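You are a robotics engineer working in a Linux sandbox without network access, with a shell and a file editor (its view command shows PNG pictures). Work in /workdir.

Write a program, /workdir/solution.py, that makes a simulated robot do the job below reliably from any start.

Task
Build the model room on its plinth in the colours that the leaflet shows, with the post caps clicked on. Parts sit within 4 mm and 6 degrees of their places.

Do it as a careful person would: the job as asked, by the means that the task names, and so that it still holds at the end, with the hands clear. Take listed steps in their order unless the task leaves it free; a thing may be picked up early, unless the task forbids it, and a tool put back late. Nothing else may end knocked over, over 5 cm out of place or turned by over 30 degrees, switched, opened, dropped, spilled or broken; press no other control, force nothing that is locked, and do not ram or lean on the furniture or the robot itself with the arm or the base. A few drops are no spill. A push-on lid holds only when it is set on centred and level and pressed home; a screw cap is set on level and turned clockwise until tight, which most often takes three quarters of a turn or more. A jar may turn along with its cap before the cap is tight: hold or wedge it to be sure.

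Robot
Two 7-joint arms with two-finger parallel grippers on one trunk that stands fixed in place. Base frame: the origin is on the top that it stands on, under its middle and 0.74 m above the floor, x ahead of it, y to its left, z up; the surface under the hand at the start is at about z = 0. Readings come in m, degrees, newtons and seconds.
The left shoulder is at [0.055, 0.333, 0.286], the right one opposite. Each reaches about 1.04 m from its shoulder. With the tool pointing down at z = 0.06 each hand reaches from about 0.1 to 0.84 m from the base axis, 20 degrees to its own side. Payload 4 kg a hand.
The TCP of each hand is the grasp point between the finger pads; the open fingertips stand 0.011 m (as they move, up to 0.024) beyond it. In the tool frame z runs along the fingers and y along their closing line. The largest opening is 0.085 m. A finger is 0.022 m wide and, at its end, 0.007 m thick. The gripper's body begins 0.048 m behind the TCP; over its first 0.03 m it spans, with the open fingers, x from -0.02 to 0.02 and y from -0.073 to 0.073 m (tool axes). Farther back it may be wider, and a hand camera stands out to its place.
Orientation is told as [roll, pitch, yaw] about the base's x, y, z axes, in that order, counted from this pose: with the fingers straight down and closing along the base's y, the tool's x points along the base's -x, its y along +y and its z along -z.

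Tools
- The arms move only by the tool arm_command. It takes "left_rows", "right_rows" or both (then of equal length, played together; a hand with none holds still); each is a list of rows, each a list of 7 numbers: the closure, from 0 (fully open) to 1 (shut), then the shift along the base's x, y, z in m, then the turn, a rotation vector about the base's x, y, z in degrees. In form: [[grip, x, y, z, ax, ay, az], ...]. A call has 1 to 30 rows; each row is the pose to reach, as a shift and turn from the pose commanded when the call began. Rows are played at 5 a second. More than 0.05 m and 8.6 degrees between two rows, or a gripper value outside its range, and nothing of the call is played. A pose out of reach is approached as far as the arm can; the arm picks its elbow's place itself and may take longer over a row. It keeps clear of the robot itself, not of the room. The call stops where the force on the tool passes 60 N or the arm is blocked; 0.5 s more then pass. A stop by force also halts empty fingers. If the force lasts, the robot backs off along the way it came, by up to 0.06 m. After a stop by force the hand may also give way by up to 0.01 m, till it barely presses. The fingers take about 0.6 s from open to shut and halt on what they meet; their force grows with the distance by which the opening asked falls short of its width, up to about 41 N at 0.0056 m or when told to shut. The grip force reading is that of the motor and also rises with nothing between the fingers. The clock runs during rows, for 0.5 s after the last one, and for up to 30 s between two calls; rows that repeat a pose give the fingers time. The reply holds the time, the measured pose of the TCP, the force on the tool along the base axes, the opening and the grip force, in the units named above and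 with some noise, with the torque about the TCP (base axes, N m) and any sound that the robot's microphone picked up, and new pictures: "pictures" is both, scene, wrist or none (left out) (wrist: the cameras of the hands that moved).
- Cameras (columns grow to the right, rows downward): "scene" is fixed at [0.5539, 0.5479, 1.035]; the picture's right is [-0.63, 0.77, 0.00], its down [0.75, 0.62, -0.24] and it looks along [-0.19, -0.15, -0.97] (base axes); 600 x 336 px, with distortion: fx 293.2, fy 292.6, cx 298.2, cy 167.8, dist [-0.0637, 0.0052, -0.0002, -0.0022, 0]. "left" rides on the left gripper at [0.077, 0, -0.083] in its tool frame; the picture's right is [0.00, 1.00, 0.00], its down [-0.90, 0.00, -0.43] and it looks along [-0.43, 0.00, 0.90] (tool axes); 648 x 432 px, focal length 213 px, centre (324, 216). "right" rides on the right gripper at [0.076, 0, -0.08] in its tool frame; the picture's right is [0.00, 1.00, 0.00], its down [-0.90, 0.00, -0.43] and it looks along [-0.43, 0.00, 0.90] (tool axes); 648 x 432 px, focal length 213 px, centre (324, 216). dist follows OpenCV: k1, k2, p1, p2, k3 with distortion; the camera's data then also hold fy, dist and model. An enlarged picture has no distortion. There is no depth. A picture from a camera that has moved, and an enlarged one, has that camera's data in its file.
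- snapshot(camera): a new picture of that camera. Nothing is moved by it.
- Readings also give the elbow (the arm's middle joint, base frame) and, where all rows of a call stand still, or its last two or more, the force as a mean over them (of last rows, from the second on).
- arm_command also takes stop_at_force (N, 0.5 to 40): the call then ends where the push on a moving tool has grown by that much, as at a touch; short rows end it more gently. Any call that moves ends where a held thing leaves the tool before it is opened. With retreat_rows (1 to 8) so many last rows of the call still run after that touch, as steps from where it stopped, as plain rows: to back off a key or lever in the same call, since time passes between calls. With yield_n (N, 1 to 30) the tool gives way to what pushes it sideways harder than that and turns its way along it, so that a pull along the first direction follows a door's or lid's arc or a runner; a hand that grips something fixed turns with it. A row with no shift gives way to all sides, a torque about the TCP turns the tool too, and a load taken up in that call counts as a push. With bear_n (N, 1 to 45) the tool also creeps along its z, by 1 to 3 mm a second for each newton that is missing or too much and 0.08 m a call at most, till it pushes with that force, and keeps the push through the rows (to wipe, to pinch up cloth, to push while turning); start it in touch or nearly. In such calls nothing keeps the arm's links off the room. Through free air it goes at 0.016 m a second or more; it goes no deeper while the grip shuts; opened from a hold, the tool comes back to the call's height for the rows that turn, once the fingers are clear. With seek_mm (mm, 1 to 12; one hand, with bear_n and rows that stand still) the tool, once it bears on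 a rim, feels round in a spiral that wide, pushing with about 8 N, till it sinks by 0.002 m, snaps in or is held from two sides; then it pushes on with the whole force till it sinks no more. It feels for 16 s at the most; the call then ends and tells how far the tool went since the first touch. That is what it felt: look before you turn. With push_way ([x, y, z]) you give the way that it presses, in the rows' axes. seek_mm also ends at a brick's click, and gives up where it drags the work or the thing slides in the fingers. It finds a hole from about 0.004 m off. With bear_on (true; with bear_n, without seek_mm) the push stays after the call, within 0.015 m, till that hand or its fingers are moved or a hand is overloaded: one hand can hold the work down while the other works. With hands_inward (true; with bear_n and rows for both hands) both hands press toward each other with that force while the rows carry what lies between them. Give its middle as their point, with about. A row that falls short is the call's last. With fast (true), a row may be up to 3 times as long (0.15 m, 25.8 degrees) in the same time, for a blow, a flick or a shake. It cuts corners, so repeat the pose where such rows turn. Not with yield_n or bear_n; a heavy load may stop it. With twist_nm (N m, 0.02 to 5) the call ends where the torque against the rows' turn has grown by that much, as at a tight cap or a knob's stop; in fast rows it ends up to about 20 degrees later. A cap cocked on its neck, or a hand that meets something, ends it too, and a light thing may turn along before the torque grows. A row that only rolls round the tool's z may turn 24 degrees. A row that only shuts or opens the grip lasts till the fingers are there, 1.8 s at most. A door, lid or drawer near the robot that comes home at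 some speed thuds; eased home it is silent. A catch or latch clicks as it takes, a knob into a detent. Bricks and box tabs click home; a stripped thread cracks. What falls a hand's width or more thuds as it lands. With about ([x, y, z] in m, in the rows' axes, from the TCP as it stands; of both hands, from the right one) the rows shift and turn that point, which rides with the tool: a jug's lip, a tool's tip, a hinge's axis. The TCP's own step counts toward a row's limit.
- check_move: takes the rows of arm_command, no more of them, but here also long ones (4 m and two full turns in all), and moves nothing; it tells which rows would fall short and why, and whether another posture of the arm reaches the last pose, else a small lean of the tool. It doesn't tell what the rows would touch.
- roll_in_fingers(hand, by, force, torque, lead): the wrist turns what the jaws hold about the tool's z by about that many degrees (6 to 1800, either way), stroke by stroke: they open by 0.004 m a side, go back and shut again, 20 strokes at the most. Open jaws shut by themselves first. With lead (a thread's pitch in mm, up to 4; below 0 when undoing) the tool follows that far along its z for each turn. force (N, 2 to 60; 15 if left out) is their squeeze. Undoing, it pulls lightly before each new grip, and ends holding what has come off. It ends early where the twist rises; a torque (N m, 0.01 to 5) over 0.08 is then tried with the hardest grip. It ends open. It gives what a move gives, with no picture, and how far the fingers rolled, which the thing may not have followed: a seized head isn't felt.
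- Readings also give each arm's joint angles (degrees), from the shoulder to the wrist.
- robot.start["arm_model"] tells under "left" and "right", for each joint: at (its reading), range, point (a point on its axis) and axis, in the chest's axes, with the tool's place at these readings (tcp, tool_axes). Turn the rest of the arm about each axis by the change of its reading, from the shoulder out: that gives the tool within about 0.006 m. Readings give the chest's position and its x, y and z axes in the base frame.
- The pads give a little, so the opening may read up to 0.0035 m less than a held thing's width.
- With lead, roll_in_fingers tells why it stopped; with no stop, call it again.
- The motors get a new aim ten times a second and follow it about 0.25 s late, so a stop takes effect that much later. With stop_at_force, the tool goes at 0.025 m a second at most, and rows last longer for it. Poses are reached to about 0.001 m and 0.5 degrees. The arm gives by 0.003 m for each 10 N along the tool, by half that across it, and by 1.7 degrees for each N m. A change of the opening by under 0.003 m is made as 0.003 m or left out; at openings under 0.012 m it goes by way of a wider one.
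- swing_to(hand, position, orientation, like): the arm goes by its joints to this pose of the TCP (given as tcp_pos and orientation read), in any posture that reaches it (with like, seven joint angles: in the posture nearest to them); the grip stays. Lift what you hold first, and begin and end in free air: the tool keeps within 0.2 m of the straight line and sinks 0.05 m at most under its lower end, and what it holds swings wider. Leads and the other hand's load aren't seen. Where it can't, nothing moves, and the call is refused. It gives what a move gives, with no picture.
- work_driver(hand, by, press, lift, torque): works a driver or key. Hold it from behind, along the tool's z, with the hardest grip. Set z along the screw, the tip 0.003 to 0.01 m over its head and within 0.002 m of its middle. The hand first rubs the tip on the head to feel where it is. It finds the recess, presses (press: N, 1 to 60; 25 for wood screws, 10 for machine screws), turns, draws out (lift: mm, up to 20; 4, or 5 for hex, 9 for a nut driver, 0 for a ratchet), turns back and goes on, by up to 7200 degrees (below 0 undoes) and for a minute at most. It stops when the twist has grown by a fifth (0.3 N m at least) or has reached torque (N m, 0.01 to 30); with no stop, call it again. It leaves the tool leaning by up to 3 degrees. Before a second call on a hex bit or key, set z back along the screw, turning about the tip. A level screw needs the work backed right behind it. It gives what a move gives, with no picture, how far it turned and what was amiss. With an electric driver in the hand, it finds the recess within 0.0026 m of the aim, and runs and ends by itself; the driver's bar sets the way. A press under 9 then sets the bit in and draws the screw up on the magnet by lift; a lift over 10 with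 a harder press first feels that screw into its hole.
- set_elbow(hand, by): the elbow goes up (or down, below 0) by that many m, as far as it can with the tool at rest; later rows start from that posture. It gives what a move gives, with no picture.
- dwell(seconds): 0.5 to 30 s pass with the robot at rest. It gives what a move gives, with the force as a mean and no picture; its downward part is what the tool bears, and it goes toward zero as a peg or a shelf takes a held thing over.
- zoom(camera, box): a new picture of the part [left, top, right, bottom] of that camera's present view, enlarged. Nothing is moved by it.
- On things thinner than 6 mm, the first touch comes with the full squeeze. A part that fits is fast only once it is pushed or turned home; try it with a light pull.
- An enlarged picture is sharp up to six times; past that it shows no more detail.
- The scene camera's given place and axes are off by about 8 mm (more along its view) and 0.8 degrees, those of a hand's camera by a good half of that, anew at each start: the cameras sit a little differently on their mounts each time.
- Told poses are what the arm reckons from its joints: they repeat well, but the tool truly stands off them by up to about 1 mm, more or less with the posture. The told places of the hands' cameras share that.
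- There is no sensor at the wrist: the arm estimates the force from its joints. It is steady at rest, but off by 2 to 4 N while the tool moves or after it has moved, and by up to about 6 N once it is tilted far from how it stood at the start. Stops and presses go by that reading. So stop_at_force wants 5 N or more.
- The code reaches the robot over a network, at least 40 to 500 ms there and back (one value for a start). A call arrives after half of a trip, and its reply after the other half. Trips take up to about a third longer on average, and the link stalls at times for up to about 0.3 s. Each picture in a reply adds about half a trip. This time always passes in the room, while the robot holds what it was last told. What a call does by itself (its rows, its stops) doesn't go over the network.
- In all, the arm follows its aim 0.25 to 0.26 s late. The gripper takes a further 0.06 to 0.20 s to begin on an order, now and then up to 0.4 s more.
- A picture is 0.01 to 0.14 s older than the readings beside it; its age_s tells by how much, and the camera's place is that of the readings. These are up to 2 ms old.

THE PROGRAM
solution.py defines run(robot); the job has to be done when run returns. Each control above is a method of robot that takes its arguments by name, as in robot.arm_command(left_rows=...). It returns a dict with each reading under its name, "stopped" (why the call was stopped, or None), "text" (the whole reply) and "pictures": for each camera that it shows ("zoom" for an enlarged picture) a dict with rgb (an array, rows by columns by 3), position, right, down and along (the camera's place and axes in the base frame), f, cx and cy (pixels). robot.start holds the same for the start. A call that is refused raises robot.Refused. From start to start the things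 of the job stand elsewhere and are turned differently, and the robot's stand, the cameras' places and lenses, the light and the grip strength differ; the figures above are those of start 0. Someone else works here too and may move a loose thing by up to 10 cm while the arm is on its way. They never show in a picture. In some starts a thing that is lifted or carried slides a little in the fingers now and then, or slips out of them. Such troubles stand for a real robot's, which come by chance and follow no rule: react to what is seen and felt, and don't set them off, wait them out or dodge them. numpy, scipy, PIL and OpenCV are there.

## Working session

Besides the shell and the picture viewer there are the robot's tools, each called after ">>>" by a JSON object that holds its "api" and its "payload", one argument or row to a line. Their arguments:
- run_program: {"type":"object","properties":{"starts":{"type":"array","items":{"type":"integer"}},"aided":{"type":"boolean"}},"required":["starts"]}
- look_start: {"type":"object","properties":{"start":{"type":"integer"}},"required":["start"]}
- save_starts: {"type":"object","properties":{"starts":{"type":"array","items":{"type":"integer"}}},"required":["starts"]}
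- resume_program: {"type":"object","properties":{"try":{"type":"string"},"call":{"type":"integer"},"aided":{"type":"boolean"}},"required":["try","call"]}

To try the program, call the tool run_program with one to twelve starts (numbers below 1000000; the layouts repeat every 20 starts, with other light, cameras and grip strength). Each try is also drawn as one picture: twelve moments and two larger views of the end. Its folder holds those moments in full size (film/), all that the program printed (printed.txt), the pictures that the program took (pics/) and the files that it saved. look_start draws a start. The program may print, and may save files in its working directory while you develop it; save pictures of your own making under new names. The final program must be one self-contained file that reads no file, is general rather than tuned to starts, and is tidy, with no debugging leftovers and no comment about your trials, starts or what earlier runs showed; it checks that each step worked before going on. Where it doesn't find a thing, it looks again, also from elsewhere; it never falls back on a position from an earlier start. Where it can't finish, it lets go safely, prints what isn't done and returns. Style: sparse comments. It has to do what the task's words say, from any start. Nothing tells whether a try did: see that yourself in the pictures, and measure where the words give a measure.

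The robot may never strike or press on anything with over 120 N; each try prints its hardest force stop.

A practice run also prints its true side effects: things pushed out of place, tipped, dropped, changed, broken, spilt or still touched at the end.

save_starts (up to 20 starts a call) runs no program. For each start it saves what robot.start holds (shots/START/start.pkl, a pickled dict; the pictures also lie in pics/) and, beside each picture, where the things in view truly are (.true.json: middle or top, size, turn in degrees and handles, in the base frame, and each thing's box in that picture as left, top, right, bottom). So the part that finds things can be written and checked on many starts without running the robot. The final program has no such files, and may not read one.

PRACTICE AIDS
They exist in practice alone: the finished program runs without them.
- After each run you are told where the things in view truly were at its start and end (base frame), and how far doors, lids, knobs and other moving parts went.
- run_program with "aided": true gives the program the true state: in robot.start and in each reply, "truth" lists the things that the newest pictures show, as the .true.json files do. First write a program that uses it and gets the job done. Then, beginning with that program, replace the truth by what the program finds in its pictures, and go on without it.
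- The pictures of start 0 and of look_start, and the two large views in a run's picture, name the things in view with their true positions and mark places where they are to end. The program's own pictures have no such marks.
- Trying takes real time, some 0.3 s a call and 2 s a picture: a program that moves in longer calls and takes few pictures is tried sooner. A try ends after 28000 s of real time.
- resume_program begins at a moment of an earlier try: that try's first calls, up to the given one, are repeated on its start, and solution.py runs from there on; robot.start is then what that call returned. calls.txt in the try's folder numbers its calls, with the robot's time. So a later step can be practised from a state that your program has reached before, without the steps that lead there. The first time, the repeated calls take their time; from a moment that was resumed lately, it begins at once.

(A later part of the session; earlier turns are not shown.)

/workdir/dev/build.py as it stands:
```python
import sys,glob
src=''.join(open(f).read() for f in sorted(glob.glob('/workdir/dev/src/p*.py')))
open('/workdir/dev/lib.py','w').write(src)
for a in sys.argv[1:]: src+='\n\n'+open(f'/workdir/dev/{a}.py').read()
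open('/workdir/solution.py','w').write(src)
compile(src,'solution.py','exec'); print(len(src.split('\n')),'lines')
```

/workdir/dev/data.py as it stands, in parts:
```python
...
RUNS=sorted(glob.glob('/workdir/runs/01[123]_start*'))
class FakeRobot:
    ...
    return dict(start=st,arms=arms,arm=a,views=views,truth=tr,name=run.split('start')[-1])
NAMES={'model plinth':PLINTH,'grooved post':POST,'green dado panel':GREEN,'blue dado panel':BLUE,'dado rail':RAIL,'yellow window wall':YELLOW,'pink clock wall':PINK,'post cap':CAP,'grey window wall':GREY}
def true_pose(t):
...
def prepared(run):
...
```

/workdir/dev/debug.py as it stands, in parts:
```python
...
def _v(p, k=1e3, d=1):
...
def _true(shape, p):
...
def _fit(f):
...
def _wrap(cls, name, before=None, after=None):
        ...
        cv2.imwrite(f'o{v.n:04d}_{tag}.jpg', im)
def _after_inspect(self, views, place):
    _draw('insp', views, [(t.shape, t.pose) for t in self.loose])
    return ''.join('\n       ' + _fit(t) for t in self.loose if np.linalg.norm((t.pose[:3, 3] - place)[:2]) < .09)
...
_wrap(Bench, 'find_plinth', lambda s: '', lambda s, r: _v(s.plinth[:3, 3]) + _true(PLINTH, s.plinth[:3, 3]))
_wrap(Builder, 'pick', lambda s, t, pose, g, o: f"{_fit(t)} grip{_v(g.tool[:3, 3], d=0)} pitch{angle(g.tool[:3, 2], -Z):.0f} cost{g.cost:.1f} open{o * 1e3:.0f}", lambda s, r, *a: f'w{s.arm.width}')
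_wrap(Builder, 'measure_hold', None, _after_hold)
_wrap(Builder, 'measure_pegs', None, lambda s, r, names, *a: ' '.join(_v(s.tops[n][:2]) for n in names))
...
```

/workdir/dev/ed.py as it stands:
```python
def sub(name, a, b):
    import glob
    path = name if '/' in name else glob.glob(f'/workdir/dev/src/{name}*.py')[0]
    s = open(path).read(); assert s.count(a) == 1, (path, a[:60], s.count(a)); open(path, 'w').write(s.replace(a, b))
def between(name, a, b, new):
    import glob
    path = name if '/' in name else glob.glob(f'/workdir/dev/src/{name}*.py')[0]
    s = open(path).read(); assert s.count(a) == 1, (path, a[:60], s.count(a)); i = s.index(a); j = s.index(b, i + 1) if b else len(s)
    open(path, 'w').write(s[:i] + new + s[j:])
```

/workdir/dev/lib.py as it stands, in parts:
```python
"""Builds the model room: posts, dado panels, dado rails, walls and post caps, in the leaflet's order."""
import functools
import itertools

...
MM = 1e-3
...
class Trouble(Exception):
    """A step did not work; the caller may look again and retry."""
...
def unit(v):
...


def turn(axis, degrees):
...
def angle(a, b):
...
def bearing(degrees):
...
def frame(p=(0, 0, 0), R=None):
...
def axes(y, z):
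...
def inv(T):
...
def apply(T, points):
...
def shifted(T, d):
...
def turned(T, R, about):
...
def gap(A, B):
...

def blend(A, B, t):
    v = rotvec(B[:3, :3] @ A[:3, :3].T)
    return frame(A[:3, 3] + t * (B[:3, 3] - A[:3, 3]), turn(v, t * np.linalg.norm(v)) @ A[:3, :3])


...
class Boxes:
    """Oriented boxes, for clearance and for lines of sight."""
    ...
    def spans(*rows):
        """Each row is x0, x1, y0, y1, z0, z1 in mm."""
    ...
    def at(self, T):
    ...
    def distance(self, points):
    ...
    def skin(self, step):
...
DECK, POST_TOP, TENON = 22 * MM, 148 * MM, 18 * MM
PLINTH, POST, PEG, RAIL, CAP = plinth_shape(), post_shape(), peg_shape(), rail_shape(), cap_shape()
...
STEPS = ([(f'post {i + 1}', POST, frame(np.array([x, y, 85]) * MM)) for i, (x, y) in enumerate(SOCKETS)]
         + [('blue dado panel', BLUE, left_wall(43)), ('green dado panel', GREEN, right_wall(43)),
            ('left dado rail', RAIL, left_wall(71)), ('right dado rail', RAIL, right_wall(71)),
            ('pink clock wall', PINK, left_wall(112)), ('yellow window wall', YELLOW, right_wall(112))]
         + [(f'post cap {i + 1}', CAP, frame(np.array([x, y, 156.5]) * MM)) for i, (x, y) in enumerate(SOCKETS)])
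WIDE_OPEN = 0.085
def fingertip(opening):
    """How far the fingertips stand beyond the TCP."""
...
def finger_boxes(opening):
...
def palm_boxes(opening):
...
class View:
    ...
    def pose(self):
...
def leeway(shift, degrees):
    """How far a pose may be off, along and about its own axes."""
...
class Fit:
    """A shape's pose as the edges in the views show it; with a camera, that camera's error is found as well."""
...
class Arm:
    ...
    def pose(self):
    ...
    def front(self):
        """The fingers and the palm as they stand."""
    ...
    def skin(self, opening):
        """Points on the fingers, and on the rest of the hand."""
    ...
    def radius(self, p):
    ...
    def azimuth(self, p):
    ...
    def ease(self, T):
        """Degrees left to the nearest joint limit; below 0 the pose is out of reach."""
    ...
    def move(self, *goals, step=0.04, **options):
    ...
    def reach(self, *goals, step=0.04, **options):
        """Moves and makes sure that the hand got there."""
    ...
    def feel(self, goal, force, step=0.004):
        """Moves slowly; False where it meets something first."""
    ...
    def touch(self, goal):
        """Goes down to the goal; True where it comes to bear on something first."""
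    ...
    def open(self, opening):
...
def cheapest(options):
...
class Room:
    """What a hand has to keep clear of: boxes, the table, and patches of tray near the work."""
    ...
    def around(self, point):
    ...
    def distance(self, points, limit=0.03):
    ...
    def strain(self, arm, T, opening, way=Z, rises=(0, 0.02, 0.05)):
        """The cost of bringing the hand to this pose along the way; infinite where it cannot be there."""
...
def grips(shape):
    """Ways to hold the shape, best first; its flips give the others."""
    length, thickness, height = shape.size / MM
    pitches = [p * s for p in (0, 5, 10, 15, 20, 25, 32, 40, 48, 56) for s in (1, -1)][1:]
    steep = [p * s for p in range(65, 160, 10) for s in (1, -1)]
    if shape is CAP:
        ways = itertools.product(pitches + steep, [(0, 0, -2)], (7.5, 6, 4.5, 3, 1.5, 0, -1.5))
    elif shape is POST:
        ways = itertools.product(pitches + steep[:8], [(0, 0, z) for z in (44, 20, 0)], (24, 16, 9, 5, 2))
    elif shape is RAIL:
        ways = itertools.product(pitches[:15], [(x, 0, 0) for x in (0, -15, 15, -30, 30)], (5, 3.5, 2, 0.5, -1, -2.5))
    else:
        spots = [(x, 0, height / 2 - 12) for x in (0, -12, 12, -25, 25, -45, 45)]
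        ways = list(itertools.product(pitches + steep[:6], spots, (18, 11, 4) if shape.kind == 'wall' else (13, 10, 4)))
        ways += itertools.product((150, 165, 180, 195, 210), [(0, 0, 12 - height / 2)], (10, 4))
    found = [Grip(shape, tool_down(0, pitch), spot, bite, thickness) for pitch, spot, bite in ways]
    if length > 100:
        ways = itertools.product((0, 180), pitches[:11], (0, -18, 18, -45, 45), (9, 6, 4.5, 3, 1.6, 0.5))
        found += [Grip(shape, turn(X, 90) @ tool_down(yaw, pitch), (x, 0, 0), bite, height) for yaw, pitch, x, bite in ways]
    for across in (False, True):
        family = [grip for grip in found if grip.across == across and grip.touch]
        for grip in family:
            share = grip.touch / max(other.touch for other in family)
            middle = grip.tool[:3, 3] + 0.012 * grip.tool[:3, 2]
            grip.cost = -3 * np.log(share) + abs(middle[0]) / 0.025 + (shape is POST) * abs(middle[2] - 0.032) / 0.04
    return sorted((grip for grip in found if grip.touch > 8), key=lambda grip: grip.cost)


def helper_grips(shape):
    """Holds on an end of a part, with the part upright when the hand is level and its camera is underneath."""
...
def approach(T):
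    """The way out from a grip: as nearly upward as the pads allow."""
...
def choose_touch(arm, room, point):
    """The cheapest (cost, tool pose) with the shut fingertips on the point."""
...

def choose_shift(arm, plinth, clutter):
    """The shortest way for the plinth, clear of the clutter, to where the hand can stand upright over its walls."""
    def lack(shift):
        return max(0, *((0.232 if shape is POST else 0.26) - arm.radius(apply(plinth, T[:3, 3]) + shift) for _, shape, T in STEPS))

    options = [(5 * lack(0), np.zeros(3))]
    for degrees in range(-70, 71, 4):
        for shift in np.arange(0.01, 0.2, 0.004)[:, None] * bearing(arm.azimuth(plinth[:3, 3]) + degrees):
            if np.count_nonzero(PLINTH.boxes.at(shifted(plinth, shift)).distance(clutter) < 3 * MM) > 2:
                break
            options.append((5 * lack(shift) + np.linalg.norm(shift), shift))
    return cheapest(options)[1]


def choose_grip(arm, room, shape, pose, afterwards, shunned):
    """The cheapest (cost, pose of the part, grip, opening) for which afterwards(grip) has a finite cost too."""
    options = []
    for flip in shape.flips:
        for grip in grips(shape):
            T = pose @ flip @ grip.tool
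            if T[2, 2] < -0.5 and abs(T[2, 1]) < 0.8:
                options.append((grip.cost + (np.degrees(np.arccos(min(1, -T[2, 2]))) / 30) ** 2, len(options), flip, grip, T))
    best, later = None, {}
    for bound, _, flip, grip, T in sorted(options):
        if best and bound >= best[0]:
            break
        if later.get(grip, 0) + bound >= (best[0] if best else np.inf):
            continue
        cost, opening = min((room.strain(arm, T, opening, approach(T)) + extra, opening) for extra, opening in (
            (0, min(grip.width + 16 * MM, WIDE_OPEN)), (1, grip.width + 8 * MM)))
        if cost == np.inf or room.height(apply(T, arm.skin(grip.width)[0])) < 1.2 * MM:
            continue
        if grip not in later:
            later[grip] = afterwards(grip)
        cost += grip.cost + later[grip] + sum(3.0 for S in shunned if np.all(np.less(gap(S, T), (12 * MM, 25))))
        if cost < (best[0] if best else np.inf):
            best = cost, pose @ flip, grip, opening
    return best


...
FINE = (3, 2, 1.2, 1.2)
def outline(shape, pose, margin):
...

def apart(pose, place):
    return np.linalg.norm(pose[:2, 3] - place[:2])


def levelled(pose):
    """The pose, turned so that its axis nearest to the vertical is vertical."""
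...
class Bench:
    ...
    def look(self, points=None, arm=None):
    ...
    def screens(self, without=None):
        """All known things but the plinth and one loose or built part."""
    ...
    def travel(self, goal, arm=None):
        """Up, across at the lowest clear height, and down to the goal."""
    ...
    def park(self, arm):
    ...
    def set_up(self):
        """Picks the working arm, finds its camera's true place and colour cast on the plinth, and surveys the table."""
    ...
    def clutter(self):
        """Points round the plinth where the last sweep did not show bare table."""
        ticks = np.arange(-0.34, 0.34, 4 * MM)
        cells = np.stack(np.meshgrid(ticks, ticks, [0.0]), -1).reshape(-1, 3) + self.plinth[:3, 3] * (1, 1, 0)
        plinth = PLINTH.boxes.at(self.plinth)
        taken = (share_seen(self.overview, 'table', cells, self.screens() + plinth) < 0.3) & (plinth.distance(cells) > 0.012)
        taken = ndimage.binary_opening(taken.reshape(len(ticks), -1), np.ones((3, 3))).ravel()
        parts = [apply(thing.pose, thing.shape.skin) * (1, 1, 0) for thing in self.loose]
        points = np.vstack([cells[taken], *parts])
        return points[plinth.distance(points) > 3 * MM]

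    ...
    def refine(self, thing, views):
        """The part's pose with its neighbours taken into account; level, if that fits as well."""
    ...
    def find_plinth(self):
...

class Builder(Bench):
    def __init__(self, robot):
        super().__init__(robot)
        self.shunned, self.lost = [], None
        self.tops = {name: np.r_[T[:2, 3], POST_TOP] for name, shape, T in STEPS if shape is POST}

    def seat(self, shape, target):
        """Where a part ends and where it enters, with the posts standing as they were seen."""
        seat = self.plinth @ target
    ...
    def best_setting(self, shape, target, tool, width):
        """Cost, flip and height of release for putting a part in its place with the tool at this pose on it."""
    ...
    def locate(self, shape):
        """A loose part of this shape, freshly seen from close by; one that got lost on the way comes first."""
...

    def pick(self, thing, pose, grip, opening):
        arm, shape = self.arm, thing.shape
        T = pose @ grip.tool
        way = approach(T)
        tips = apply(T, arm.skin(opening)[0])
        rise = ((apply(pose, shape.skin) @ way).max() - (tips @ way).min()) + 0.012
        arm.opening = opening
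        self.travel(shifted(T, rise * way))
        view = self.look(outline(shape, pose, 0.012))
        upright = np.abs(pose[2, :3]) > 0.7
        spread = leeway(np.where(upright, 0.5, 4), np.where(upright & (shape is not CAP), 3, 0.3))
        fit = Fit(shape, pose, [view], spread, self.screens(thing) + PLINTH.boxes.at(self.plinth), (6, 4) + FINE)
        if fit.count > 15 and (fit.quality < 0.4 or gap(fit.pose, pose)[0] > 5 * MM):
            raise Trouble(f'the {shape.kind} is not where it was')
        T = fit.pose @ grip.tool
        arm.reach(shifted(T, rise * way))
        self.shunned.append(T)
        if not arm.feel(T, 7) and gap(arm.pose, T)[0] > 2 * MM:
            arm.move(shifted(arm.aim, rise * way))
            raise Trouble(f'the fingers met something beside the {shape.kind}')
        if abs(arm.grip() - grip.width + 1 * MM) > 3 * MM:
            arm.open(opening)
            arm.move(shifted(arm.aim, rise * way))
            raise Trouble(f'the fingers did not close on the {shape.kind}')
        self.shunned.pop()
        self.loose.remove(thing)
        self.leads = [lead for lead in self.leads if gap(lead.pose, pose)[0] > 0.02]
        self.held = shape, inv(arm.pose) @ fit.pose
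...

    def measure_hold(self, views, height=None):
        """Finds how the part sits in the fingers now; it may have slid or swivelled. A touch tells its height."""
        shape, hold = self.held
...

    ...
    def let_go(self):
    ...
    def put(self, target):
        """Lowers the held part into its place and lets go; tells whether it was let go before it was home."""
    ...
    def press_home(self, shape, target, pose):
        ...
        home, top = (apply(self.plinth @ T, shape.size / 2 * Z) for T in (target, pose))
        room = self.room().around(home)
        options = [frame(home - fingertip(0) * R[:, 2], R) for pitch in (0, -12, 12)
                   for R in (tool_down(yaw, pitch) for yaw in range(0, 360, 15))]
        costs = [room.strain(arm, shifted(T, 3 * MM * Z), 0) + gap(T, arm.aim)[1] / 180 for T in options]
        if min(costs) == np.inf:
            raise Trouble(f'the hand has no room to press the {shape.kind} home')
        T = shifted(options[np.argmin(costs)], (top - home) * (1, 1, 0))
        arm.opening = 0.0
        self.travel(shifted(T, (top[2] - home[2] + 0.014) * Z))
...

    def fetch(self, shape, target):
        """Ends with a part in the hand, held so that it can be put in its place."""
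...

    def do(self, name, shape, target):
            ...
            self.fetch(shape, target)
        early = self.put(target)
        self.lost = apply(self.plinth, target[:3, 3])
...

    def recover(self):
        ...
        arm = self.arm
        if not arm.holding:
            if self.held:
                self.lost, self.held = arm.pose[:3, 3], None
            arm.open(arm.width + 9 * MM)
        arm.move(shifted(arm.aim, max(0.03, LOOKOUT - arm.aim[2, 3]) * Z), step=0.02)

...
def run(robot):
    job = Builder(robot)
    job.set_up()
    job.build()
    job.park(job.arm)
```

View /workdir/dev/a.png

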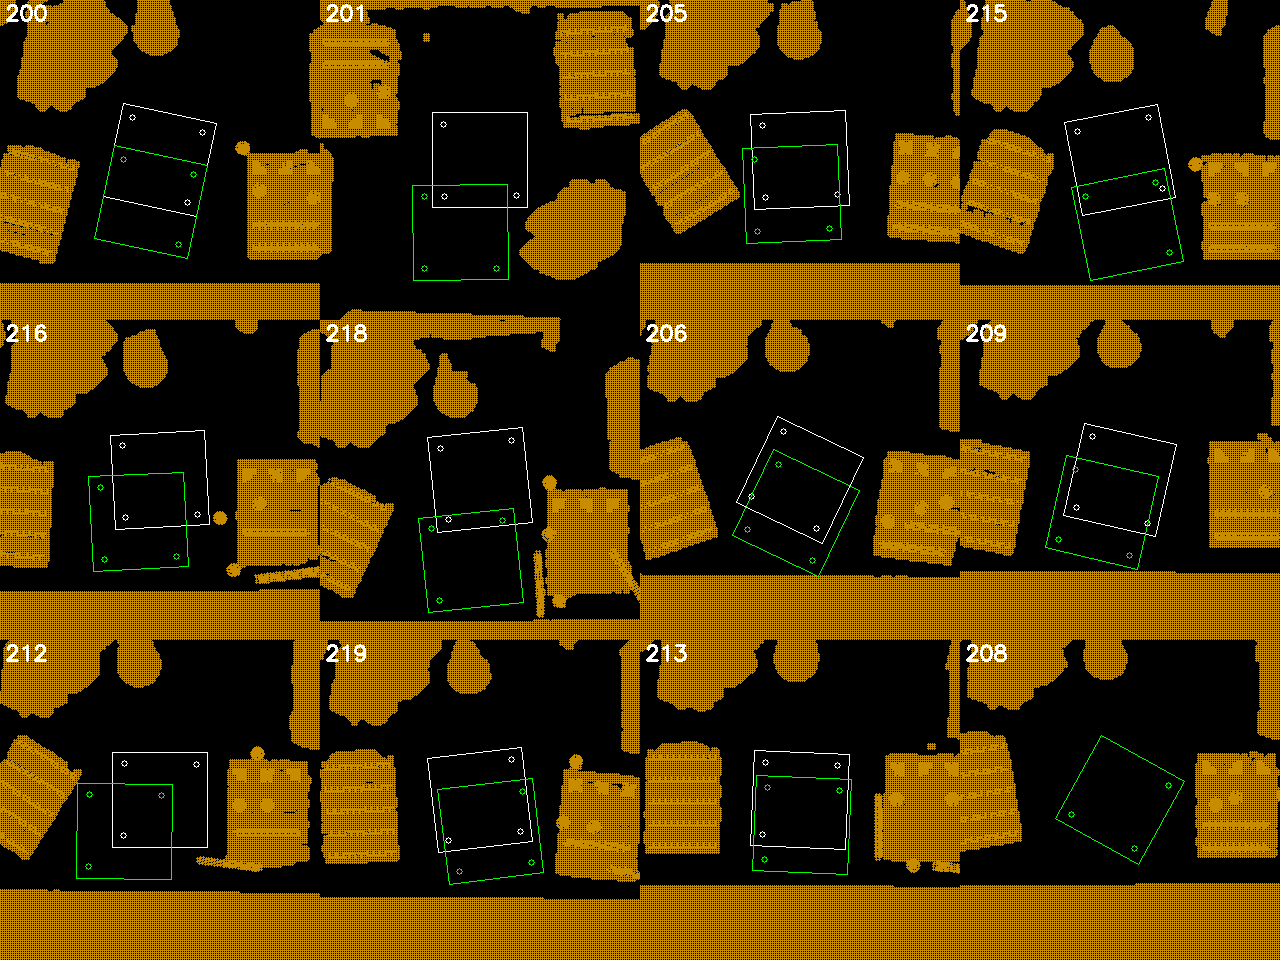

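```bash
cd /workdir/dev && python3 - <<'E'
from ed import *
sub('p5',"""        return max(0, *((0.232 if shape is POST else 0.26) - arm.radius(apply(plinth, T[:3, 3]) + shift) for _, shape, T in STEPS))
""","""        return max(0, *(least - arm.radius(apply(plinth, T[:3, 3]) + shift)
                        for least, (_, _, T) in zip((0.232, 0.232, 0.232, 0.26, 0.26), STEPS)))
""")
E
python3 build.py; cat > t14.py <<'E'
from data import *
for name in ('200', '205', '215', '216', '206','209','212','219','213'):
    d = prepared([r for r in RUNS if r.endswith('start' + name)][0]); arm = d['arm']; P = d['plinth']
    r=FakeRobot(); r.start=d['start']; b=Builder(r)
    for dx in (0,.02,.04,.06):
        b.plinth=shifted(P,dx*X); b.built={}; cs=[]
        for nm,sh,T in STEPS:
            gs=[g for g in grips(sh) if angle(g.tool[:3,2],-Z)<21 and not g.across and (sh.kind!='dado' or g.tool[2,3]>.019) and (sh is not RAIL or g.tool[2,3]>.018)][:6]
            c,_,e=min((b.best_setting(sh,T,g.tool,g.width) for g in gs),key=lambda o:o[0])
            cs.append(f'{c:.1f}'+(f'/{e*1e3:.0f}' if e else '')); b.built[nm]=(sh,T)
        print(name,dx,[round(arm.radius(apply(b.plinth, T[:3, 3]))*1e3) for _, sh, T in STEPS[:5]],' '.join(cs))
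E
python3 t14.py
```

```text
1707 lines
200 0 [220, 346, 175, 185, 281] 0.5 0.0 inf inf 1.8/24 2.7/24 0.2 1.0 0.0 1.0 0.2 1.5
200 0.02 [238, 365, 194, 205, 300] 0.2 0.0 1.4 3.0/34 1.8/24 2.0/8 0.2 0.7 0.0 0.9 0.2 1.1
200 0.04 [257, 385, 214, 225, 319] 0.1 0.0 0.6 2.5/24 1.8/24 1.0 0.1 0.4 0.0 0.8 0.2 0.6
200 0.06 [276, 405, 233, 245, 339] 0.1 0.0 0.2 2.1/24 1.8/24 0.7 0.1 0.2 0.0 0.8 0.2 0.4
205 0 [329, 193, 326, 319, 260] 0.0 inf 0.0 1.8/24 1.8/24 0.1 0.3 0.0 0.1 0.8 0.6 0.2
205 0.02 [349, 212, 345, 339, 279] 0.0 0.7 0.0 1.8/24 1.8/24 0.1 0.2 0.0 0.0 0.8 0.4 0.2
205 0.04 [369, 230, 365, 359, 299] 0.0 0.3 0.0 1.8/24 1.8/24 0.1 0.2 0.0 0.0 0.8 0.4 0.2
205 0.06 [388, 250, 384, 379, 318] 0.0 0.1 0.0 1.8/24 1.8/24 0.1 0.1 0.0 0.0 0.8 0.3 0.2
215 0 [138, 278, 161, 132, 207] inf 0.0 inf inf 2.0/24 inf 0.6 inf 0.5 inf 0.3 2.1
215 0.02 [156, 296, 179, 152, 225] inf 0.0 inf inf 1.9/24 inf 0.5 3.4/34 0.2 2.3 0.2 1.1
215 0.04 [173, 315, 198, 172, 244] inf 0.0 1.4 inf 1.9/24 inf 0.5 2.3/8 0.1 1.5 0.2 0.7
215 0.06 [192, 334, 217, 192, 263] 1.6 0.0 0.6 inf 1.9/24 3.2/24 0.3 1.2 0.1 1.2 0.2 0.5
216 0 [308, 168, 316, 304, 238] 0.0 inf 0.0 1.9/24 1.9/24 0.1 0.5 0.0 0.1 0.8 1.2 0.2
216 0.02 [328, 188, 335, 323, 257] 0.0 inf 0.0 1.8/24 1.9/24 0.1 0.3 0.0 0.1 0.8 0.7 0.2
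216 0.04 [348, 207, 354, 343, 277] 0.0 0.8 0.0 1.8/24 1.8/24 0.1 0.2 0.0 0.0 0.8 0.5 0.2
216 0.06 [368, 227, 373, 363, 297] 0.0 0.3 0.0 1.8/24 1.8/24 0.1 0.2 0.0 0.0 0.8 0.4 0.2
206 0 [303, 166, 363, 327, 233] 0.0 inf 0.0 1.8/24 1.9/24 0.1 0.5 0.0 0.2 0.8 1.3 0.2
206 0.02 [322, 186, 383, 347, 253] 0.0 inf 0.0 1.8/24 1.9/24 0.1 0.3 0.0 0.1 0.8 0.7 0.2
206 0.04 [342, 206, 403, 367, 273] 0.0 0.9 0.0 1.8/24 1.8/24 0.1 0.2 0.0 0.0 0.8 0.5 0.2
206 0.06 [362, 226, 423, 387, 293] 0.0 0.3 0.0 1.8/24 1.8/24 0.1 0.2 0.0 0.0 0.8 0.4 0.2
209 0 [332, 188, 359, 338, 260] 0.0 inf 0.0 1.8/24 1.8/24 0.1 0.3 0.0 0.1 0.8 0.7 0.2
209 0.02 [352, 208, 379, 358, 279] 0.0 0.8 0.0 1.8/24 1.8/24 0.1 0.2 0.0 0.0 0.8 0.4 0.2
209 0.04 [371, 227, 398, 378, 299] 0.0 0.3 0.0 1.8/24 1.8/24 0.1 0.2 0.0 0.0 0.8 0.4 0.2
209 0.06 [391, 247, 418, 398, 319] 0.0 0.1 0.0 1.8/24 1.8/24 0.1 0.1 0.0 0.0 0.8 0.3 0.2
212 0 [199, 231, 342, 271, 203] 1.1 0.3 0.0 1.8/24 3.4/34 0.2 2.3/16 0.0 0.8 1.1 0.4 0.2
212 0.02 [219, 248, 362, 290, 223] 0.4 0.1 0.0 1.8/24 2.8/34 0.2 1.4 0.0 0.5 1.0 0.3 0.2
212 0.04 [239, 266, 382, 310, 242] 0.2 0.1 0.0 1.8/24 2.3/24 0.1 0.8 0.0 0.3 0.9 0.3 0.2
212 0.06 [259, 284, 402, 330, 262] 0.1 0.0 0.0 1.8/24 2.0/24 0.1 0.5 0.0 0.1 0.8 0.3 0.2
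219 0 [336, 339, 196, 265, 330] 0.0 0.0 1.4 1.9/34 1.9/34 0.3 0.1 0.1 0.0 0.8 0.2 0.6
219 0.02 [355, 359, 214, 284, 349] 0.0 0.0 0.6 1.9/34 1.9/34 0.2 0.1 0.0 0.0 0.8 0.2 0.4
219 0.04 [374, 379, 233, 303, 369] 0.0 0.0 0.2 1.9/34 1.9/34 0.1 0.1 0.0 0.0 0.8 0.2 0.4
219 0.06 [393, 399, 251, 322, 389] 0.0 0.0 0.1 1.9/34 1.9/34 0.1 0.1 0.0 0.0 0.8 0.2 0.3
213 0 [214, 230, 356, 285, 210] 0.6 0.3 0.0 1.8/24 3.8/34 0.2 2.6/16 0.0 0.9 1.0 0.4 0.2
213 0.02 [234, 248, 376, 305, 230] 0.2 0.1 0.0 1.8/24 2.9/34 0.1 1.5 0.0 0.5 0.9 0.3 0.2
213 0.04 [253, 267, 396, 324, 250] 0.1 0.1 0.0 1.8/24 2.2/24 0.1 0.8 0.0 0.2 0.8 0.3 0.2
213 0.06 [273, 286, 415, 344, 270] 0.1 0.0 0.0 1.8/24 2.0/24 0.1 0.4 0.0 0.1 0.8 0.3 0.2
```

```bash
cd /workdir/dev && python3 - <<'E'
from ed import *
sub('p5',"zip((0.232, 0.232, 0.232, 0.26, 0.26), STEPS)","zip((0.225, 0.225, 0.225, 0.252, 0.252), STEPS)")
sub('p7',"""        room = self.room().around(home)
        options = [frame(home - fingertip(0) * R[:, 2], R) for pitch in (0, -12, 12)
                   for R in (tool_down(yaw, pitch) for yaw in range(0, 360, 15))]
        costs = [room.strain(arm, shifted(T, 3 * MM * Z), 0) + gap(T, arm.aim)[1] / 180 for T in options]
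        if min(costs) == np.inf:
            raise Trouble(f'the hand has no room to press the {shape.kind} home')
        T = shifted(options[np.argmin(costs)], (top - home) * (1, 1, 0))
""","""        cost, T = choose_touch(arm, self.room().around(home), home)
        if cost == np.inf:
            raise Trouble(f'the hand has no room to press the {shape.kind} home')
        T = shifted(T, (top - home) * (1, 1, 0))
""")
between('p7',"    def pick(self","    def measure_hold",'''    def drag(self, T, shift, force):
        """Presses with the shut fingers at this pose and slides what lies under them."""
        arm = self.arm
        arm.opening = 0.0
        self.travel(shifted(T, 0.018 * Z))
        if arm.touch(shifted(T, -0.008 * Z)):
            arm.move(arm.aim, shifted(arm.aim, shift), step=0.005, bear_n=force, push_way=[0, 0, -1])
        arm.move(shifted(arm.aim, 0.04 * Z), step=0.01)

    def pull_plinth(self):
        """Slides the plinth outward where it stands too near the arm to be worked on."""
        clutter = self.clutter()
        for _ in range(4):
            shift, room = choose_shift(self.arm, self.plinth, clutter), self.room()
            if np.linalg.norm(shift) < 0.016:
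                return
            spots = [self.plinth[:3, 3] + DECK * Z + ahead * unit(shift) for ahead in (0.075, 0.06, 0.04)]
            cost, T = cheapest((cost + 0.3 * i, T) for i, spot in enumerate(spots) for cost, T in [choose_touch(self.arm, room, spot)])
            if cost == np.inf:
                raise Trouble('the plinth is out of reach')
            self.drag(T, shift, 20)
            self.plinth = shifted(self.plinth, shift)
            self.find_plinth()

    def pick(self, thing, pose, grip, opening, spread=None):
        """Closes the fingers on a part, after a last look at it."""
        arm, shape = self.arm, thing.shape
        T = pose @ grip.tool
        way = approach(T)
        rise = (apply(pose, shape.skin) @ way).max() - (apply(T, arm.skin(opening)[0]) @ way).min() + 0.012
        arm.opening = opening
        self.travel(shifted(T, rise * way))
        view = self.look(outline(shape, pose, 0.012))
        if spread is None:
            upright = np.abs(pose[2, :3]) > 0.7
            spread = leeway(np.where(upright, 0.5, 4), np.where(upright & (shape is not CAP), 3, 0.3))
        fit = Fit(shape, pose, [view], spread, self.screens(thing) + PLINTH.boxes.at(self.plinth), (6, 4) + FINE)
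        if fit.count > 15 and (fit.quality < 0.4 or gap(fit.pose, pose)[0] > 2 * spread[:3].max()):
            raise Trouble(f'the {shape.kind} is not where it was')
        T = fit.pose @ grip.tool
        arm.reach(shifted(T, rise * way))
        self.shunned.append(T)
        if not arm.feel(T, 7) and gap(arm.pose, T)[0] > np.clip(grip.touch * 0.04 * MM, 2 * MM, 5 * MM):
            arm.move(shifted(arm.aim, rise * way))
            raise Trouble(f'the fingers met something beside the {shape.kind}')
        if abs(arm.grip() - grip.width + 1 * MM) > 3 * MM:
            arm.open(opening)
            arm.move(shifted(arm.aim, rise * way))
            raise Trouble(f'the fingers did not close on the {shape.kind}')
        self.shunned.pop()
        self.held = shape, inv(arm.pose) @ fit.pose

    def meeting(self, roll=0):
        """The helper's pose when a part changes hands: level, and pointing at the working arm's side."""
        side = np.sign(self.arm.shoulder[1])
        return frame((self.arm.shoulder[0] + 0.32, 0.1 * side, 0.28), turn(Y, roll) @ axes(-side * X, side * Y))

    def best_handover(self, shape, tool, width):
        """Cost, helper's pose and helper's grip for passing on a part that is held with the tool at this pose on it."""
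        options, width_there = [], shape.size[1] + 0.03
        for roll in range(-135, 136, 45):
            H = self.meeting(roll)
            hand = Room((finger_boxes(width_there) + palm_boxes(width_there) + self.helper.rigid).at(H))
            for grip in helper_grips(shape) if self.helper.ease(H) > 5 else ():
                T = H @ inv(grip) @ tool
                if T[2, 2] < -0.6:
                    options.append((hand.strain(self.arm, T, width + 0.016), H, grip))
        return cheapest(options)

    def hand_over(self):
        """Passes the part to the helper, which turns it upright."""
        arm, helper, shape = self.arm, self.helper, self.held[0]
        cost, H, grip = (*self.best_handover(shape, inv(self.held[1]), arm.width), None)[:3]
        if cost == np.inf:
            raise Trouble(f'the {shape.kind} cannot be passed on')
        helper.opening = shape.size[1] + 0.03
        self.travel(H @ frame(-0.08 * Z), helper)
        self.travel(H @ inv(grip) @ inv(self.held[1]))
        self.measure_hold([self.look(outline(shape, arm.pose @ self.held[1], 0.014))])
        H = arm.pose @ self.held[1] @ grip
        helper.reach(H @ frame(-0.04 * Z))
        helper.feel(H, 7)
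        if abs(helper.grip() - shape.size[1] + 1 * MM) > 3 * MM:
            helper.open(WIDE_OPEN / 2 + 0.01)
            raise Trouble(f'the other hand did not get the {shape.kind}')
        self.lent, self.held = (shape, inv(helper.pose) @ arm.pose @ self.held[1]), None
        arm.open(arm.width + 0.014)
        arm.reach(shifted(arm.aim, 0.08 * approach(arm.aim)), step=0.02)

    def take_back(self, target):
        helper, (shape, hold) = self.helper, self.lent
        helper.reach(self.meeting())
        self.other_hand = helper.front() + helper.rigid.at(helper.pose)
        thing = Thing(shape, helper.pose @ hold)
        plan = self.plan_grip(thing, lambda grip: self.best_setting(shape, target, grip.tool, grip.width)[0])
        if not plan:
            raise Trouble(f'the {shape.kind} cannot be taken back')
        self.pick(thing, *plan[1:], leeway((4, 2, 6), (1, 4, 2)) if shape is not POST else leeway((4, 2, 6), (1, 4, 1)))
        helper.open(helper.width + 0.02)

    def withdraw_helper(self):
        helper = self.helper
        self.lent, self.other_hand = None, Boxes()
        if helper.aim[2, 2] > -0.5:
            helper.open(helper.width + 0.02)
            helper.move(helper.aim @ frame(-0.09 * Z), step=0.02)
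            self.park(helper)

    def best_rest(self, tool, width):
        """Cost and tool pose for setting a cap down on the plinth's floor, as nearly upright as can be."""
        room, options = self.room().around(self.plinth[:3, 3]), []
        points = np.vstack([apply(inv(tool), CAP.skin), self.arm.skin(width)[0] - 0.3 * MM])
        for yaw, pitch, spot in itertools.product(range(0, 360, 30), range(-54, 55, 6), (0.015, 0.04)):
            R = tool_down(yaw, pitch)
            tilt = angle(R @ tool[2, :3], Z)
            if tilt < min(100, angle(tool[:3, 2], -Z) - 20):
                place = apply(self.plinth, np.array([spot, -spot, DECK])) - R @ inv(tool)[:3, 3] * (1, 1, 0)
                options.append(((tilt / 18) ** 2, frame(place + (2 * MM - (points @ R[2]).min()) * Z, R)))
        best = np.inf, None
        for cost, T in sorted(options, key=lambda option: option[0]):
            if cost < best[0]:
                best = cheapest([best, (cost + room.strain(self.arm, T, width + 8 * MM), T)])
        return best

    def set_down(self):
        arm = self.arm
        cost, T = self.best_rest(inv(self.held[1]), arm.width)
        if cost == np.inf:
            raise Trouble('the cap cannot be set down')
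        self.travel(shifted(T, 0.02 * Z))
        arm.feel(T, 7)
        self.lost = (arm.pose @ self.held[1])[:3, 3]
        self.let_go()

''')
between('p7',"    def fetch(self","        early = self.put(target)",'''    def plan_grip(self, thing, afterwards):
        return choose_grip(self.arm, self.room(thing).around(thing.pose[:3, 3]), thing.shape, thing.pose, afterwards, self.shunned)

    def take_up(self, shape, target):
        """Lifts a loose part: so that it can go straight to its place, or else so that it can be turned."""
        def straight(grip):
            return self.best_setting(shape, target, grip.tool, grip.width)[0]

        def turning(grip):
            return (self.best_rest(grip.tool, grip.width) if shape is CAP else self.best_handover(shape, grip.tool, grip.width))[0]

        thing = self.locate(shape)
        plan = self.plan_grip(thing, straight) or self.plan_grip(thing, turning)
        if not plan:
            raise Trouble(f'the hand has no room to take the {shape.kind}')
        self.pick(thing, *plan[1:])
        self.loose.remove(thing)
        self.arm.move(shifted(self.arm.aim, 0.028 * Z), step=0.01)

    def fetch(self, shape, target):
        """Ends with a part in the hand, held so that it can be put in its place."""
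        for _ in range(4):
            if self.helper.holding:
                self.take_back(target)
                self.withdraw_helper()
            if not self.held:
                self.take_up(shape, target)
            if self.best_setting(shape, target, inv(self.held[1]), self.arm.width)[0] < np.inf:
                return
            self.set_down() if shape is CAP else self.hand_over()
        raise Trouble(f'the {shape.kind} could not be turned')

    def do(self, name, shape, target):
        self.fetch(shape, target)
''')
sub('p7',"self.shunned, self.lost = [], None","self.shunned, self.lost, self.lent = [], None, None")
sub('p7',"""        if not arm.holding:
            if self.held:
                self.lost, self.held = arm.pose[:3, 3], None
""","""        if not self.helper.holding:
            if self.lent and not self.held:
                self.lost = self.helper.pose[:3, 3]
            self.withdraw_helper()
        if not arm.holding:
            if self.held:
                self.lost, self.held = arm.pose[:3, 3], None
""")
sub('p7',"""    job.set_up()
""","""    job.set_up()
    job.pull_plinth()
""")
sub('p7',"""class Builder(Bench):""",'''Thing = collections.namedtuple('Thing', 'shape pose')


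class Builder(Bench):''')
sub('p1',"import functools\n","import collections\nimport functools\n")
sub('/workdir/dev/debug.py',"lambda s, t, pose, g, o: f\"{_fit(t)} grip","lambda s, t, pose, g, o, *a: f\"{_fit(t) if hasattr(t, 'quality') else _v(pose[:3, 3]) + _true(t.shape, pose[:3, 3])} grip")
sub('/workdir/dev/debug.py',"def _after_inspect(self, views, place):","def _after_inspect(self, views, place, *a):")
sub('/workdir/dev/debug.py',"_wrap(Builder, 'measure_hold'","""_wrap(Builder, 'drag', lambda s, T, shift, f: f'{_v(T[:3, 3])} pitch{angle(T[:3, 2], -Z):.0f} by{_v(shift)}')
for _n in ('hand_over', 'take_back', 'set_down'):
    _wrap(Builder, _n, lambda s, *a: '', lambda s, *a: f'w{s.arm.width} {s.helper.width}')
_wrap(Builder, 'measure_hold'""")
E
python3 build.py; cat > t15.py <<'E'
from data import *
for name in sys.argv[1:]:
    d = prepared([r for r in RUNS if r.endswith('start' + name)][0]); P = d['plinth']
    r=FakeRobot(); r.start=d['start']; b=Builder(r)
    if d['arm'].side=='right': b.arm,b.helper=b.helper,b.arm
    arm=b.arm; b.plinth=P; b.overview=[v for v in d['views'] if v.tag == 'wide']
    b.loose=[Thing(NAMES[t['name']],true_pose(t)@frame(R=turn(X,t['tilt'] if t['name']=='post cap' else 0))) for t in d['truth'] if t['name'] in NAMES and t['name']!='model plinth']
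    for t in b.loose:
        if t.shape is POST: b.stands += Boxes.spans((-19, 19, -19, 19, -90, -64)).at(t.pose)
    s=choose_shift(arm,P,b.clutter())
    if np.linalg.norm(s)>.016: b.plinth=shifted(P,s)
    out=[]
    for nm,sh,T in STEPS:
        th=[t for t in b.loose if t.shape is sh][0]; t0=time.time()
        plan=b.plan_grip(th,lambda g:b.best_setting(sh,T,g.tool,g.width)[0]); tag=''
        if not plan:
            f=(lambda g:b.best_rest(g.tool,g.width)) if sh is CAP else (lambda g:b.best_handover(sh,g.tool,g.width))
            plan=b.plan_grip(th,lambda g:f(g)[0]); tag='TURN'
            if plan:
                o=f(plan[2]); tag+=f'[{o[0]:.1f}'
                if sh is CAP: tag+=f' tilt{angle(o[1][:3,:3]@plan[2].tool[2,:3],Z):.0f} pitch{angle(o[1][:3,2],-Z):.0f}]'
                else:
                    h=b.helper; H=b.meeting(); b.other_hand=(finger_boxes(.012)+palm_boxes(.012)+h.rigid).at(H)
                    p2=b.plan_grip(Thing(sh,H@inv(o[2])),lambda g:b.best_setting(sh,T,g.tool,g.width)[0]); b.other_hand=Boxes()
                    tag+=f' ease{h.ease(o[1]):.0f},{h.ease(H):.0f},{h.ease(o[1]@frame(-.09*Z)):.0f} camz{H[2,0]:.0f} back{p2 and round(p2[0],1)}]'
        out.append(f"{sh.kind[:1]}{tag}"+(f"{plan[0]:.1f}p{angle((plan[1]@plan[2].tool)[:3,2],-Z):.0f}" if plan else 'NONE')+(f'({time.time()-t0:.0f}s)' if time.time()-t0>2.5 else ''))
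        b.loose=[t for t in b.loose if t is not th]; b.built[nm]=(sh,T)
    print(name,np.round(s[:2]*1e3),' '.join(out),flush=True)
E
(python3 t15.py 200 201 202 205 206 208 209 210 & python3 t15.py 211 212 213 214 215 216 218 219; wait)
```

```text
1838 lines
211 [0. 0.] p0.0p0 p0.0p0 p0.2p0 d2.7p0 dTURNNONE r0.4p0 rTURN[0.1 ease25,25,22 camz-1 back0.5]1.0p0 w1.2p0 w1.2p0 c1.8p12 c0.4p0 c0.3p0
200 [65.  9.] p0.1p0 p0.0p0 p0.6p5 d3.4p5(3s) dTURNNONE r1.0p5 r0.4p0 w1.4p0 w1.1p0 c0.8p0 c1.4p0 c0.4p0
212 [ 54. -61.] p0.2p0 p0.2p0 p0.0p0 d2.7p0 dTURNNONE(3s) r0.4p0 r1.2p0 w1.2p0 w2.1p5 c0.8p0 c0.3p0 c1.3p0
201 [110. -30.] p2.6p15 p1.3p10 p0.3p0 d2.7p0 dTURNNONE r2.7p20 r2.5p20 w1.2p0 w1.2p0 c5.2p32 c3.7p20 c1.7p12
213 [42.  0.] p0.3p0 p0.1p0 p0.0p0 d2.7p0 dTURNNONE(3s) r0.8p0 rTURN[0.1 ease25,25,22 camz-1 back1.2]1.0p0 w1.2p0 w1.4p0 c0.8p0 c1.1p0 c0.2p0
202 [18. -2.] p0.3p0 p0.0p0 p0.1p0 d3.5p5(5s) dTURNNONE r1.1p5 rTURN[0.1 ease25,25,22 camz-1 back0.5]1.0p0 w1.3p0 w1.2p0 c0.9p0 c0.2p0 c1.1p0
214 [0. 0.] p0.2p0 p0.0p0 p0.0p0 d2.7p0 dTURNNONE(3s) r1.7p5 r0.7p0 w1.2p0 w1.5p0 c0.8p0 c2.3p7 c0.2p0
205 [ 27. -21.] p0.0p0 p0.8p5 p0.0p0 d2.7p0(3s) dTURNNONE r0.4p0 r0.5p0 w1.1p0 w1.2p0 c0.8p0 c0.5p0 c0.2p0
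206 [61. -8.] p0.0p0 p0.7p5 p0.0p0 d2.7p0(3s) dTURNNONE r0.4p0 r0.5p0 w1.1p0 w1.2p0 c0.8p0 c0.4p0 c0.2p0
215 [120. -20.] p0.5p0 p0.0p0 p0.1p0 d3.5p5(4s) dTURNNONE(3s) r1.1p5 r0.4p0 w1.4p0 w1.8p5 c0.9p0 c0.2p0 c1.6p5
208 [0. 0.] p0.0p0 p0.0p0 p0.1p0 d2.7p0(3s) d6.4p0 r0.4p0 r0.4p0 w1.2p0 w1.2p0 c0.8p0 c0.2p0 c1.0p0
216 [ 50. -30.] p0.0p0 p0.8p5 p0.0p0 d2.7p0 dTURNNONE r0.4p0 rTURN[0.1 ease25,25,22 camz-1 back0.6]1.0p0 w1.1p0 w1.2p0 cTURN[26.1 tilt81 pitch54]28.4p13(4s) c0.5p0 c1.5p7
209 [38. -6.] p0.0p0 p0.7p5 p0.0p0 d2.7p0(3s) dTURNNONE(3s) r0.4p0 r0.5p0 w1.2p0 w1.2p0 c1.2p0 c1.2p0 c0.2p0
218 [150.  -6.] p0.2p0 p0.2p0 p0.0p0 d2.7p0 dTURNNONE(3s) rTURN[1.2 ease25,25,22 camz-1 back0.5]9.3p32(3s) r1.3p0 w1.2p0 w1.6p0 c2.0p5 c1.4p2 c0.3p0
210 [0. 0.] p0.0p0 p0.0p0 p0.3p0 d3.2p0(4s) dTURNNONE r1.7p5(3s) r0.4p0 w1.3p0 w1.2p0 c0.8p0 c0.2p0 c0.3p0
219 [28. 10.] p0.0p0 p0.0p0 p0.7p5 d2.8p0 dTURNNONE r1.4p0 r0.4p0 w1.2p0 w1.3p0 c0.8p0 c1.5p5 c0.6p0
```

```bash
cd /workdir/dev && python3 - <<'E'
from ed import *
sub('p5',"(18, 11, 4) if shape.kind == 'wall' else (13, 10, 4))","(18, 11, 4, 0) if shape.kind == 'wall' else (13, 10, 4, 1, -2))")
between('p5',"def choose_shift(","def choose_grip(",'''def choose_shift(arm, plinth, clutter, parts):
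    """The shortest way for the plinth, clear of the clutter, to where the hand has room over the model and beside it."""
    places = apply(plinth, np.array([T[:3, 3] for _, _, T in STEPS[:5]]))

    def cost(shift):
        cramped = max(0, *(least - arm.radius(p + shift) for least, p in zip((0.225, 0.225, 0.225, 0.252, 0.252), places)))
        crowded = sum(max(0, 0.08 - min(apart(part.pose, p + shift) for p in places)) for part in parts)
        return 5 * cramped + 3 * crowded + np.linalg.norm(shift)

    options = [(cost(0), np.zeros(3))]
    for degrees in range(-88, 89, 4):
        for shift in np.arange(0.01, 0.2, 0.004)[:, None] * bearing(arm.azimuth(plinth[:3, 3]) + degrees):
            if np.count_nonzero(PLINTH.boxes.at(shifted(plinth, shift)).distance(clutter) < 5 * MM) > 2:
                break
            options.append((cost(shift), shift))
    return cheapest(options)[1]


''')
sub('p6','''def apart(pose, place):
    return np.linalg.norm(pose[:2, 3] - place[:2])


''','')
sub('p1','''def blend(''','''def apart(pose, place):
    return np.linalg.norm(pose[:2, 3] - place[:2])


def blend(''')
sub('p6',"return points[plinth.distance(points) > 3 * MM]","return points[plinth.distance(points) > 5 * MM]")
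sub('p7',"choose_shift(self.arm, self.plinth, clutter)","choose_shift(self.arm, self.plinth, clutter, self.loose)")
sub('p7',"range(-54, 55, 6)","range(-66, 67, 6)")
sub('/workdir/dev/t15.py',"b.clutter())","b.clutter(),b.loose)")
sub('/workdir/dev/t15.py',"    for t in b.loose:\n","""    near=[v for v in d['views'] if v.tag=='near']
    b.loose=[Thing(CAP,b.refine(t,near).pose) if t.shape is CAP and angle(t.pose[:3,2],Z)>5 else t for t in b.loose]
    for t in b.loose:
""")
E
python3 build.py; (python3 t15.py 200 201 202 205 206 208 209 210 & python3 t15.py 211 212 213 214 215 216 218 219; wait)
```

```text
1841 lines
211 [0. 0.] p0.0p0 p0.0p0 p0.2p0 d2.7p0 d6.9p0 r0.4p0 rTURN[0.1 ease25,25,22 camz-1 back0.5]1.0p0 w1.2p0 w1.2p0 c2.6p1 c0.4p0 c0.3p0
200 [ 69. -12.] p0.1p0 p0.0p0 p0.4p0 d3.4p5(4s) d6.8p0(3s) r1.1p5 r0.4p0 w1.4p0 w1.1p0 c0.8p0 c1.4p5 c0.3p0
212 [ 45. -64.] p0.2p0 p0.3p0 p0.0p0 d2.7p0 d8.2p0(4s) r0.4p0 r1.7p5(3s) w1.2p0 w2.2p5 c0.8p0 c0.3p0 c1.3p0
201 [111. -26.] p2.6p15 p1.3p10 p0.3p0 d2.7p0 d7.2p0 r2.7p20 r2.5p20 w1.2p0 w1.2p0 c5.2p32 c3.7p20 c1.6p11
213 [42.  2.] p0.3p0 p0.1p0 p0.0p0 d2.7p0 d7.8p0(3s) r0.8p0 rTURN[0.1 ease25,25,22 camz-1 back1.2]1.0p0 w1.2p0 w1.4p0 c0.8p0 c1.1p0 c0.2p0
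202 [18.  4.] p0.3p0 p0.0p0 p0.1p0 d3.5p0(5s) d6.9p0 r1.1p5 rTURN[0.1 ease25,25,22 camz-1 back0.5]1.0p0 w1.3p0 w1.2p0 c0.8p0 c0.2p0 c1.1p0
214 [0. 0.] p0.2p0 p0.0p0 p0.0p0 d2.7p0 d7.2p0(3s) r1.7p5 r0.7p0 w1.2p0 w1.5p0 c0.8p0 c2.5p9 c0.2p0
205 [ 32. -11.] p0.0p0 p0.8p5 p0.0p0 d2.7p0(3s) d7.1p0 r0.4p0 r0.5p0 w1.1p0 w1.2p0 c0.8p0 c0.5p0 c0.2p0
206 [62. -6.] p0.0p0 p0.7p5 p0.0p0 d2.7p0(3s) d6.9p0(3s) r0.4p0 r0.5p0 w1.1p0 w1.2p0 c0.8p0 c0.4p0 c0.2p0
215 [121. -16.] p0.4p0 p0.0p0 p0.1p0 d3.5p5(5s) d6.9p0(3s) r1.1p5 r0.4p0 w1.4p0 w1.8p5 c0.9p0 c0.2p0 c1.6p5
208 [0. 0.] p0.0p0 p0.0p0 p0.1p0 d2.7p0(3s) d6.4p0(6s) r0.4p0 r0.4p0 w1.2p0 w1.2p0 c0.8p0 c0.2p0 c1.0p0
216 [ 51. -28.] p0.0p0 p0.8p5 p0.0p0 d2.7p0(3s) d7.2p0 r0.4p0 rTURN[0.1 ease25,25,22 camz-1 back0.6]1.0p0 w1.1p0 w1.2p0 cTURN[16.4 tilt61 pitch54]25.5p36(5s) c0.5p0 c1.8p8
209 [ 34. -17.] p0.0p0 p0.7p5 p0.0p0 d2.7p0(3s) d7.0p0(3s) r0.4p0 r0.5p0 w1.2p0 w1.2p0 c1.2p0 c1.2p0 c0.2p0
210 [0. 0.] p0.0p0 p0.0p0 p0.3p0 d3.2p0(4s) d7.1p0 r1.7p5(3s) r0.4p0 w1.3p0 w1.2p0 c0.8p0 c0.2p0 c0.3p0
218 [150.  -1.] p0.2p0 p0.2p0 p0.0p0 d2.7p0 d7.8p0(3s) rTURNNONE(4s) r1.3p0 w1.2p0 w1.6p0 c2.0p5 c1.4p4 c0.3p0
219 [29.  7.] p0.0p0 p0.0p0 p0.7p5 d2.8p0 d6.9p0 r1.4p0 r0.4p0 w1.2p0 w1.3p0 c0.8p0 c1.5p5 c0.5p0
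```

```bash
cd /workdir/dev && python3 - <<'E'
from ed import *
between('p5',"def choose_shift(","def choose_grip(",'''def choose_shift(arm, plinth, clutter, parts):
    """The shortest way for the plinth, clear of the clutter, to where the hand has room over the model and beside it."""
    places = apply(plinth, np.array([T[:3, 3] for _, _, T in STEPS[:5]]))
    middles = np.reshape([part.pose[:3, 3] * (1, 1, 0) for part in parts], (-1, 3))
    base = PLINTH.boxes.at(plinth)

    def cost(shift):
        cramped = max(0, *(least - arm.radius(p + shift) for least, p in zip((0.225, 0.225, 0.225, 0.252, 0.252), places)))
        to_model = np.linalg.norm((middles[:, None] - places - shift)[..., :2], axis=2).min(1)
        crowded = np.maximum(0.08 - to_model, 0.042 - base.distance(middles - shift)).clip(0).sum()
        return 5 * cramped + 2 * crowded + np.linalg.norm(shift)

    options = [(cost(np.zeros(3)), np.zeros(3))]
    for degrees in range(-88, 89, 4):
        for shift in np.arange(0.01, 0.2, 0.004)[:, None] * bearing(arm.azimuth(plinth[:3, 3]) + degrees):
            if np.count_nonzero(base.distance(clutter - shift) < 5 * MM) > 2:
                break
            options.append((cost(shift), shift))
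    return cheapest(options)[1]


''')
E
python3 build.py; (python3 t15.py 218 213 & python3 t15.py  216 212; wait); python3 build.py debug
```

```text
1844 lines
218 [154. -34.] p0.1p0 p0.2p0 p0.0p0 d2.7p0 d7.7p0(4s) r0.8p0 r1.2p0 w1.2p0 w1.6p0 c2.0p5 c1.4p4 c0.3p0
216 [ 51. -28.] p0.0p0 p0.8p5 p0.0p0 d2.7p0(3s) d7.2p0(3s) r0.4p0 rTURN[0.1 ease25,25,22 camz-1 back0.6]1.0p0 w1.1p0 w1.2p0 cTURN[16.4 tilt61 pitch54]25.5p36(5s) c0.5p0 c1.8p8
213 [42.  2.] p0.3p0 p0.1p0 p0.0p0 d2.7p0 d7.8p0(4s) r0.8p0 rTURN[0.1 ease25,25,22 camz-1 back1.2]1.0p0(3s) w1.2p0 w1.4p0 c0.8p0 c1.1p0 c0.2p0
212 [ 45. -64.] p0.2p0 p0.3p0 p0.0p0 d2.7p0 d8.2p0(5s) r0.4p0 r1.7p5(3s) w1.2p0 w2.2p5 c0.8p0 c0.3p0 c1.3p0
1951 lines
```

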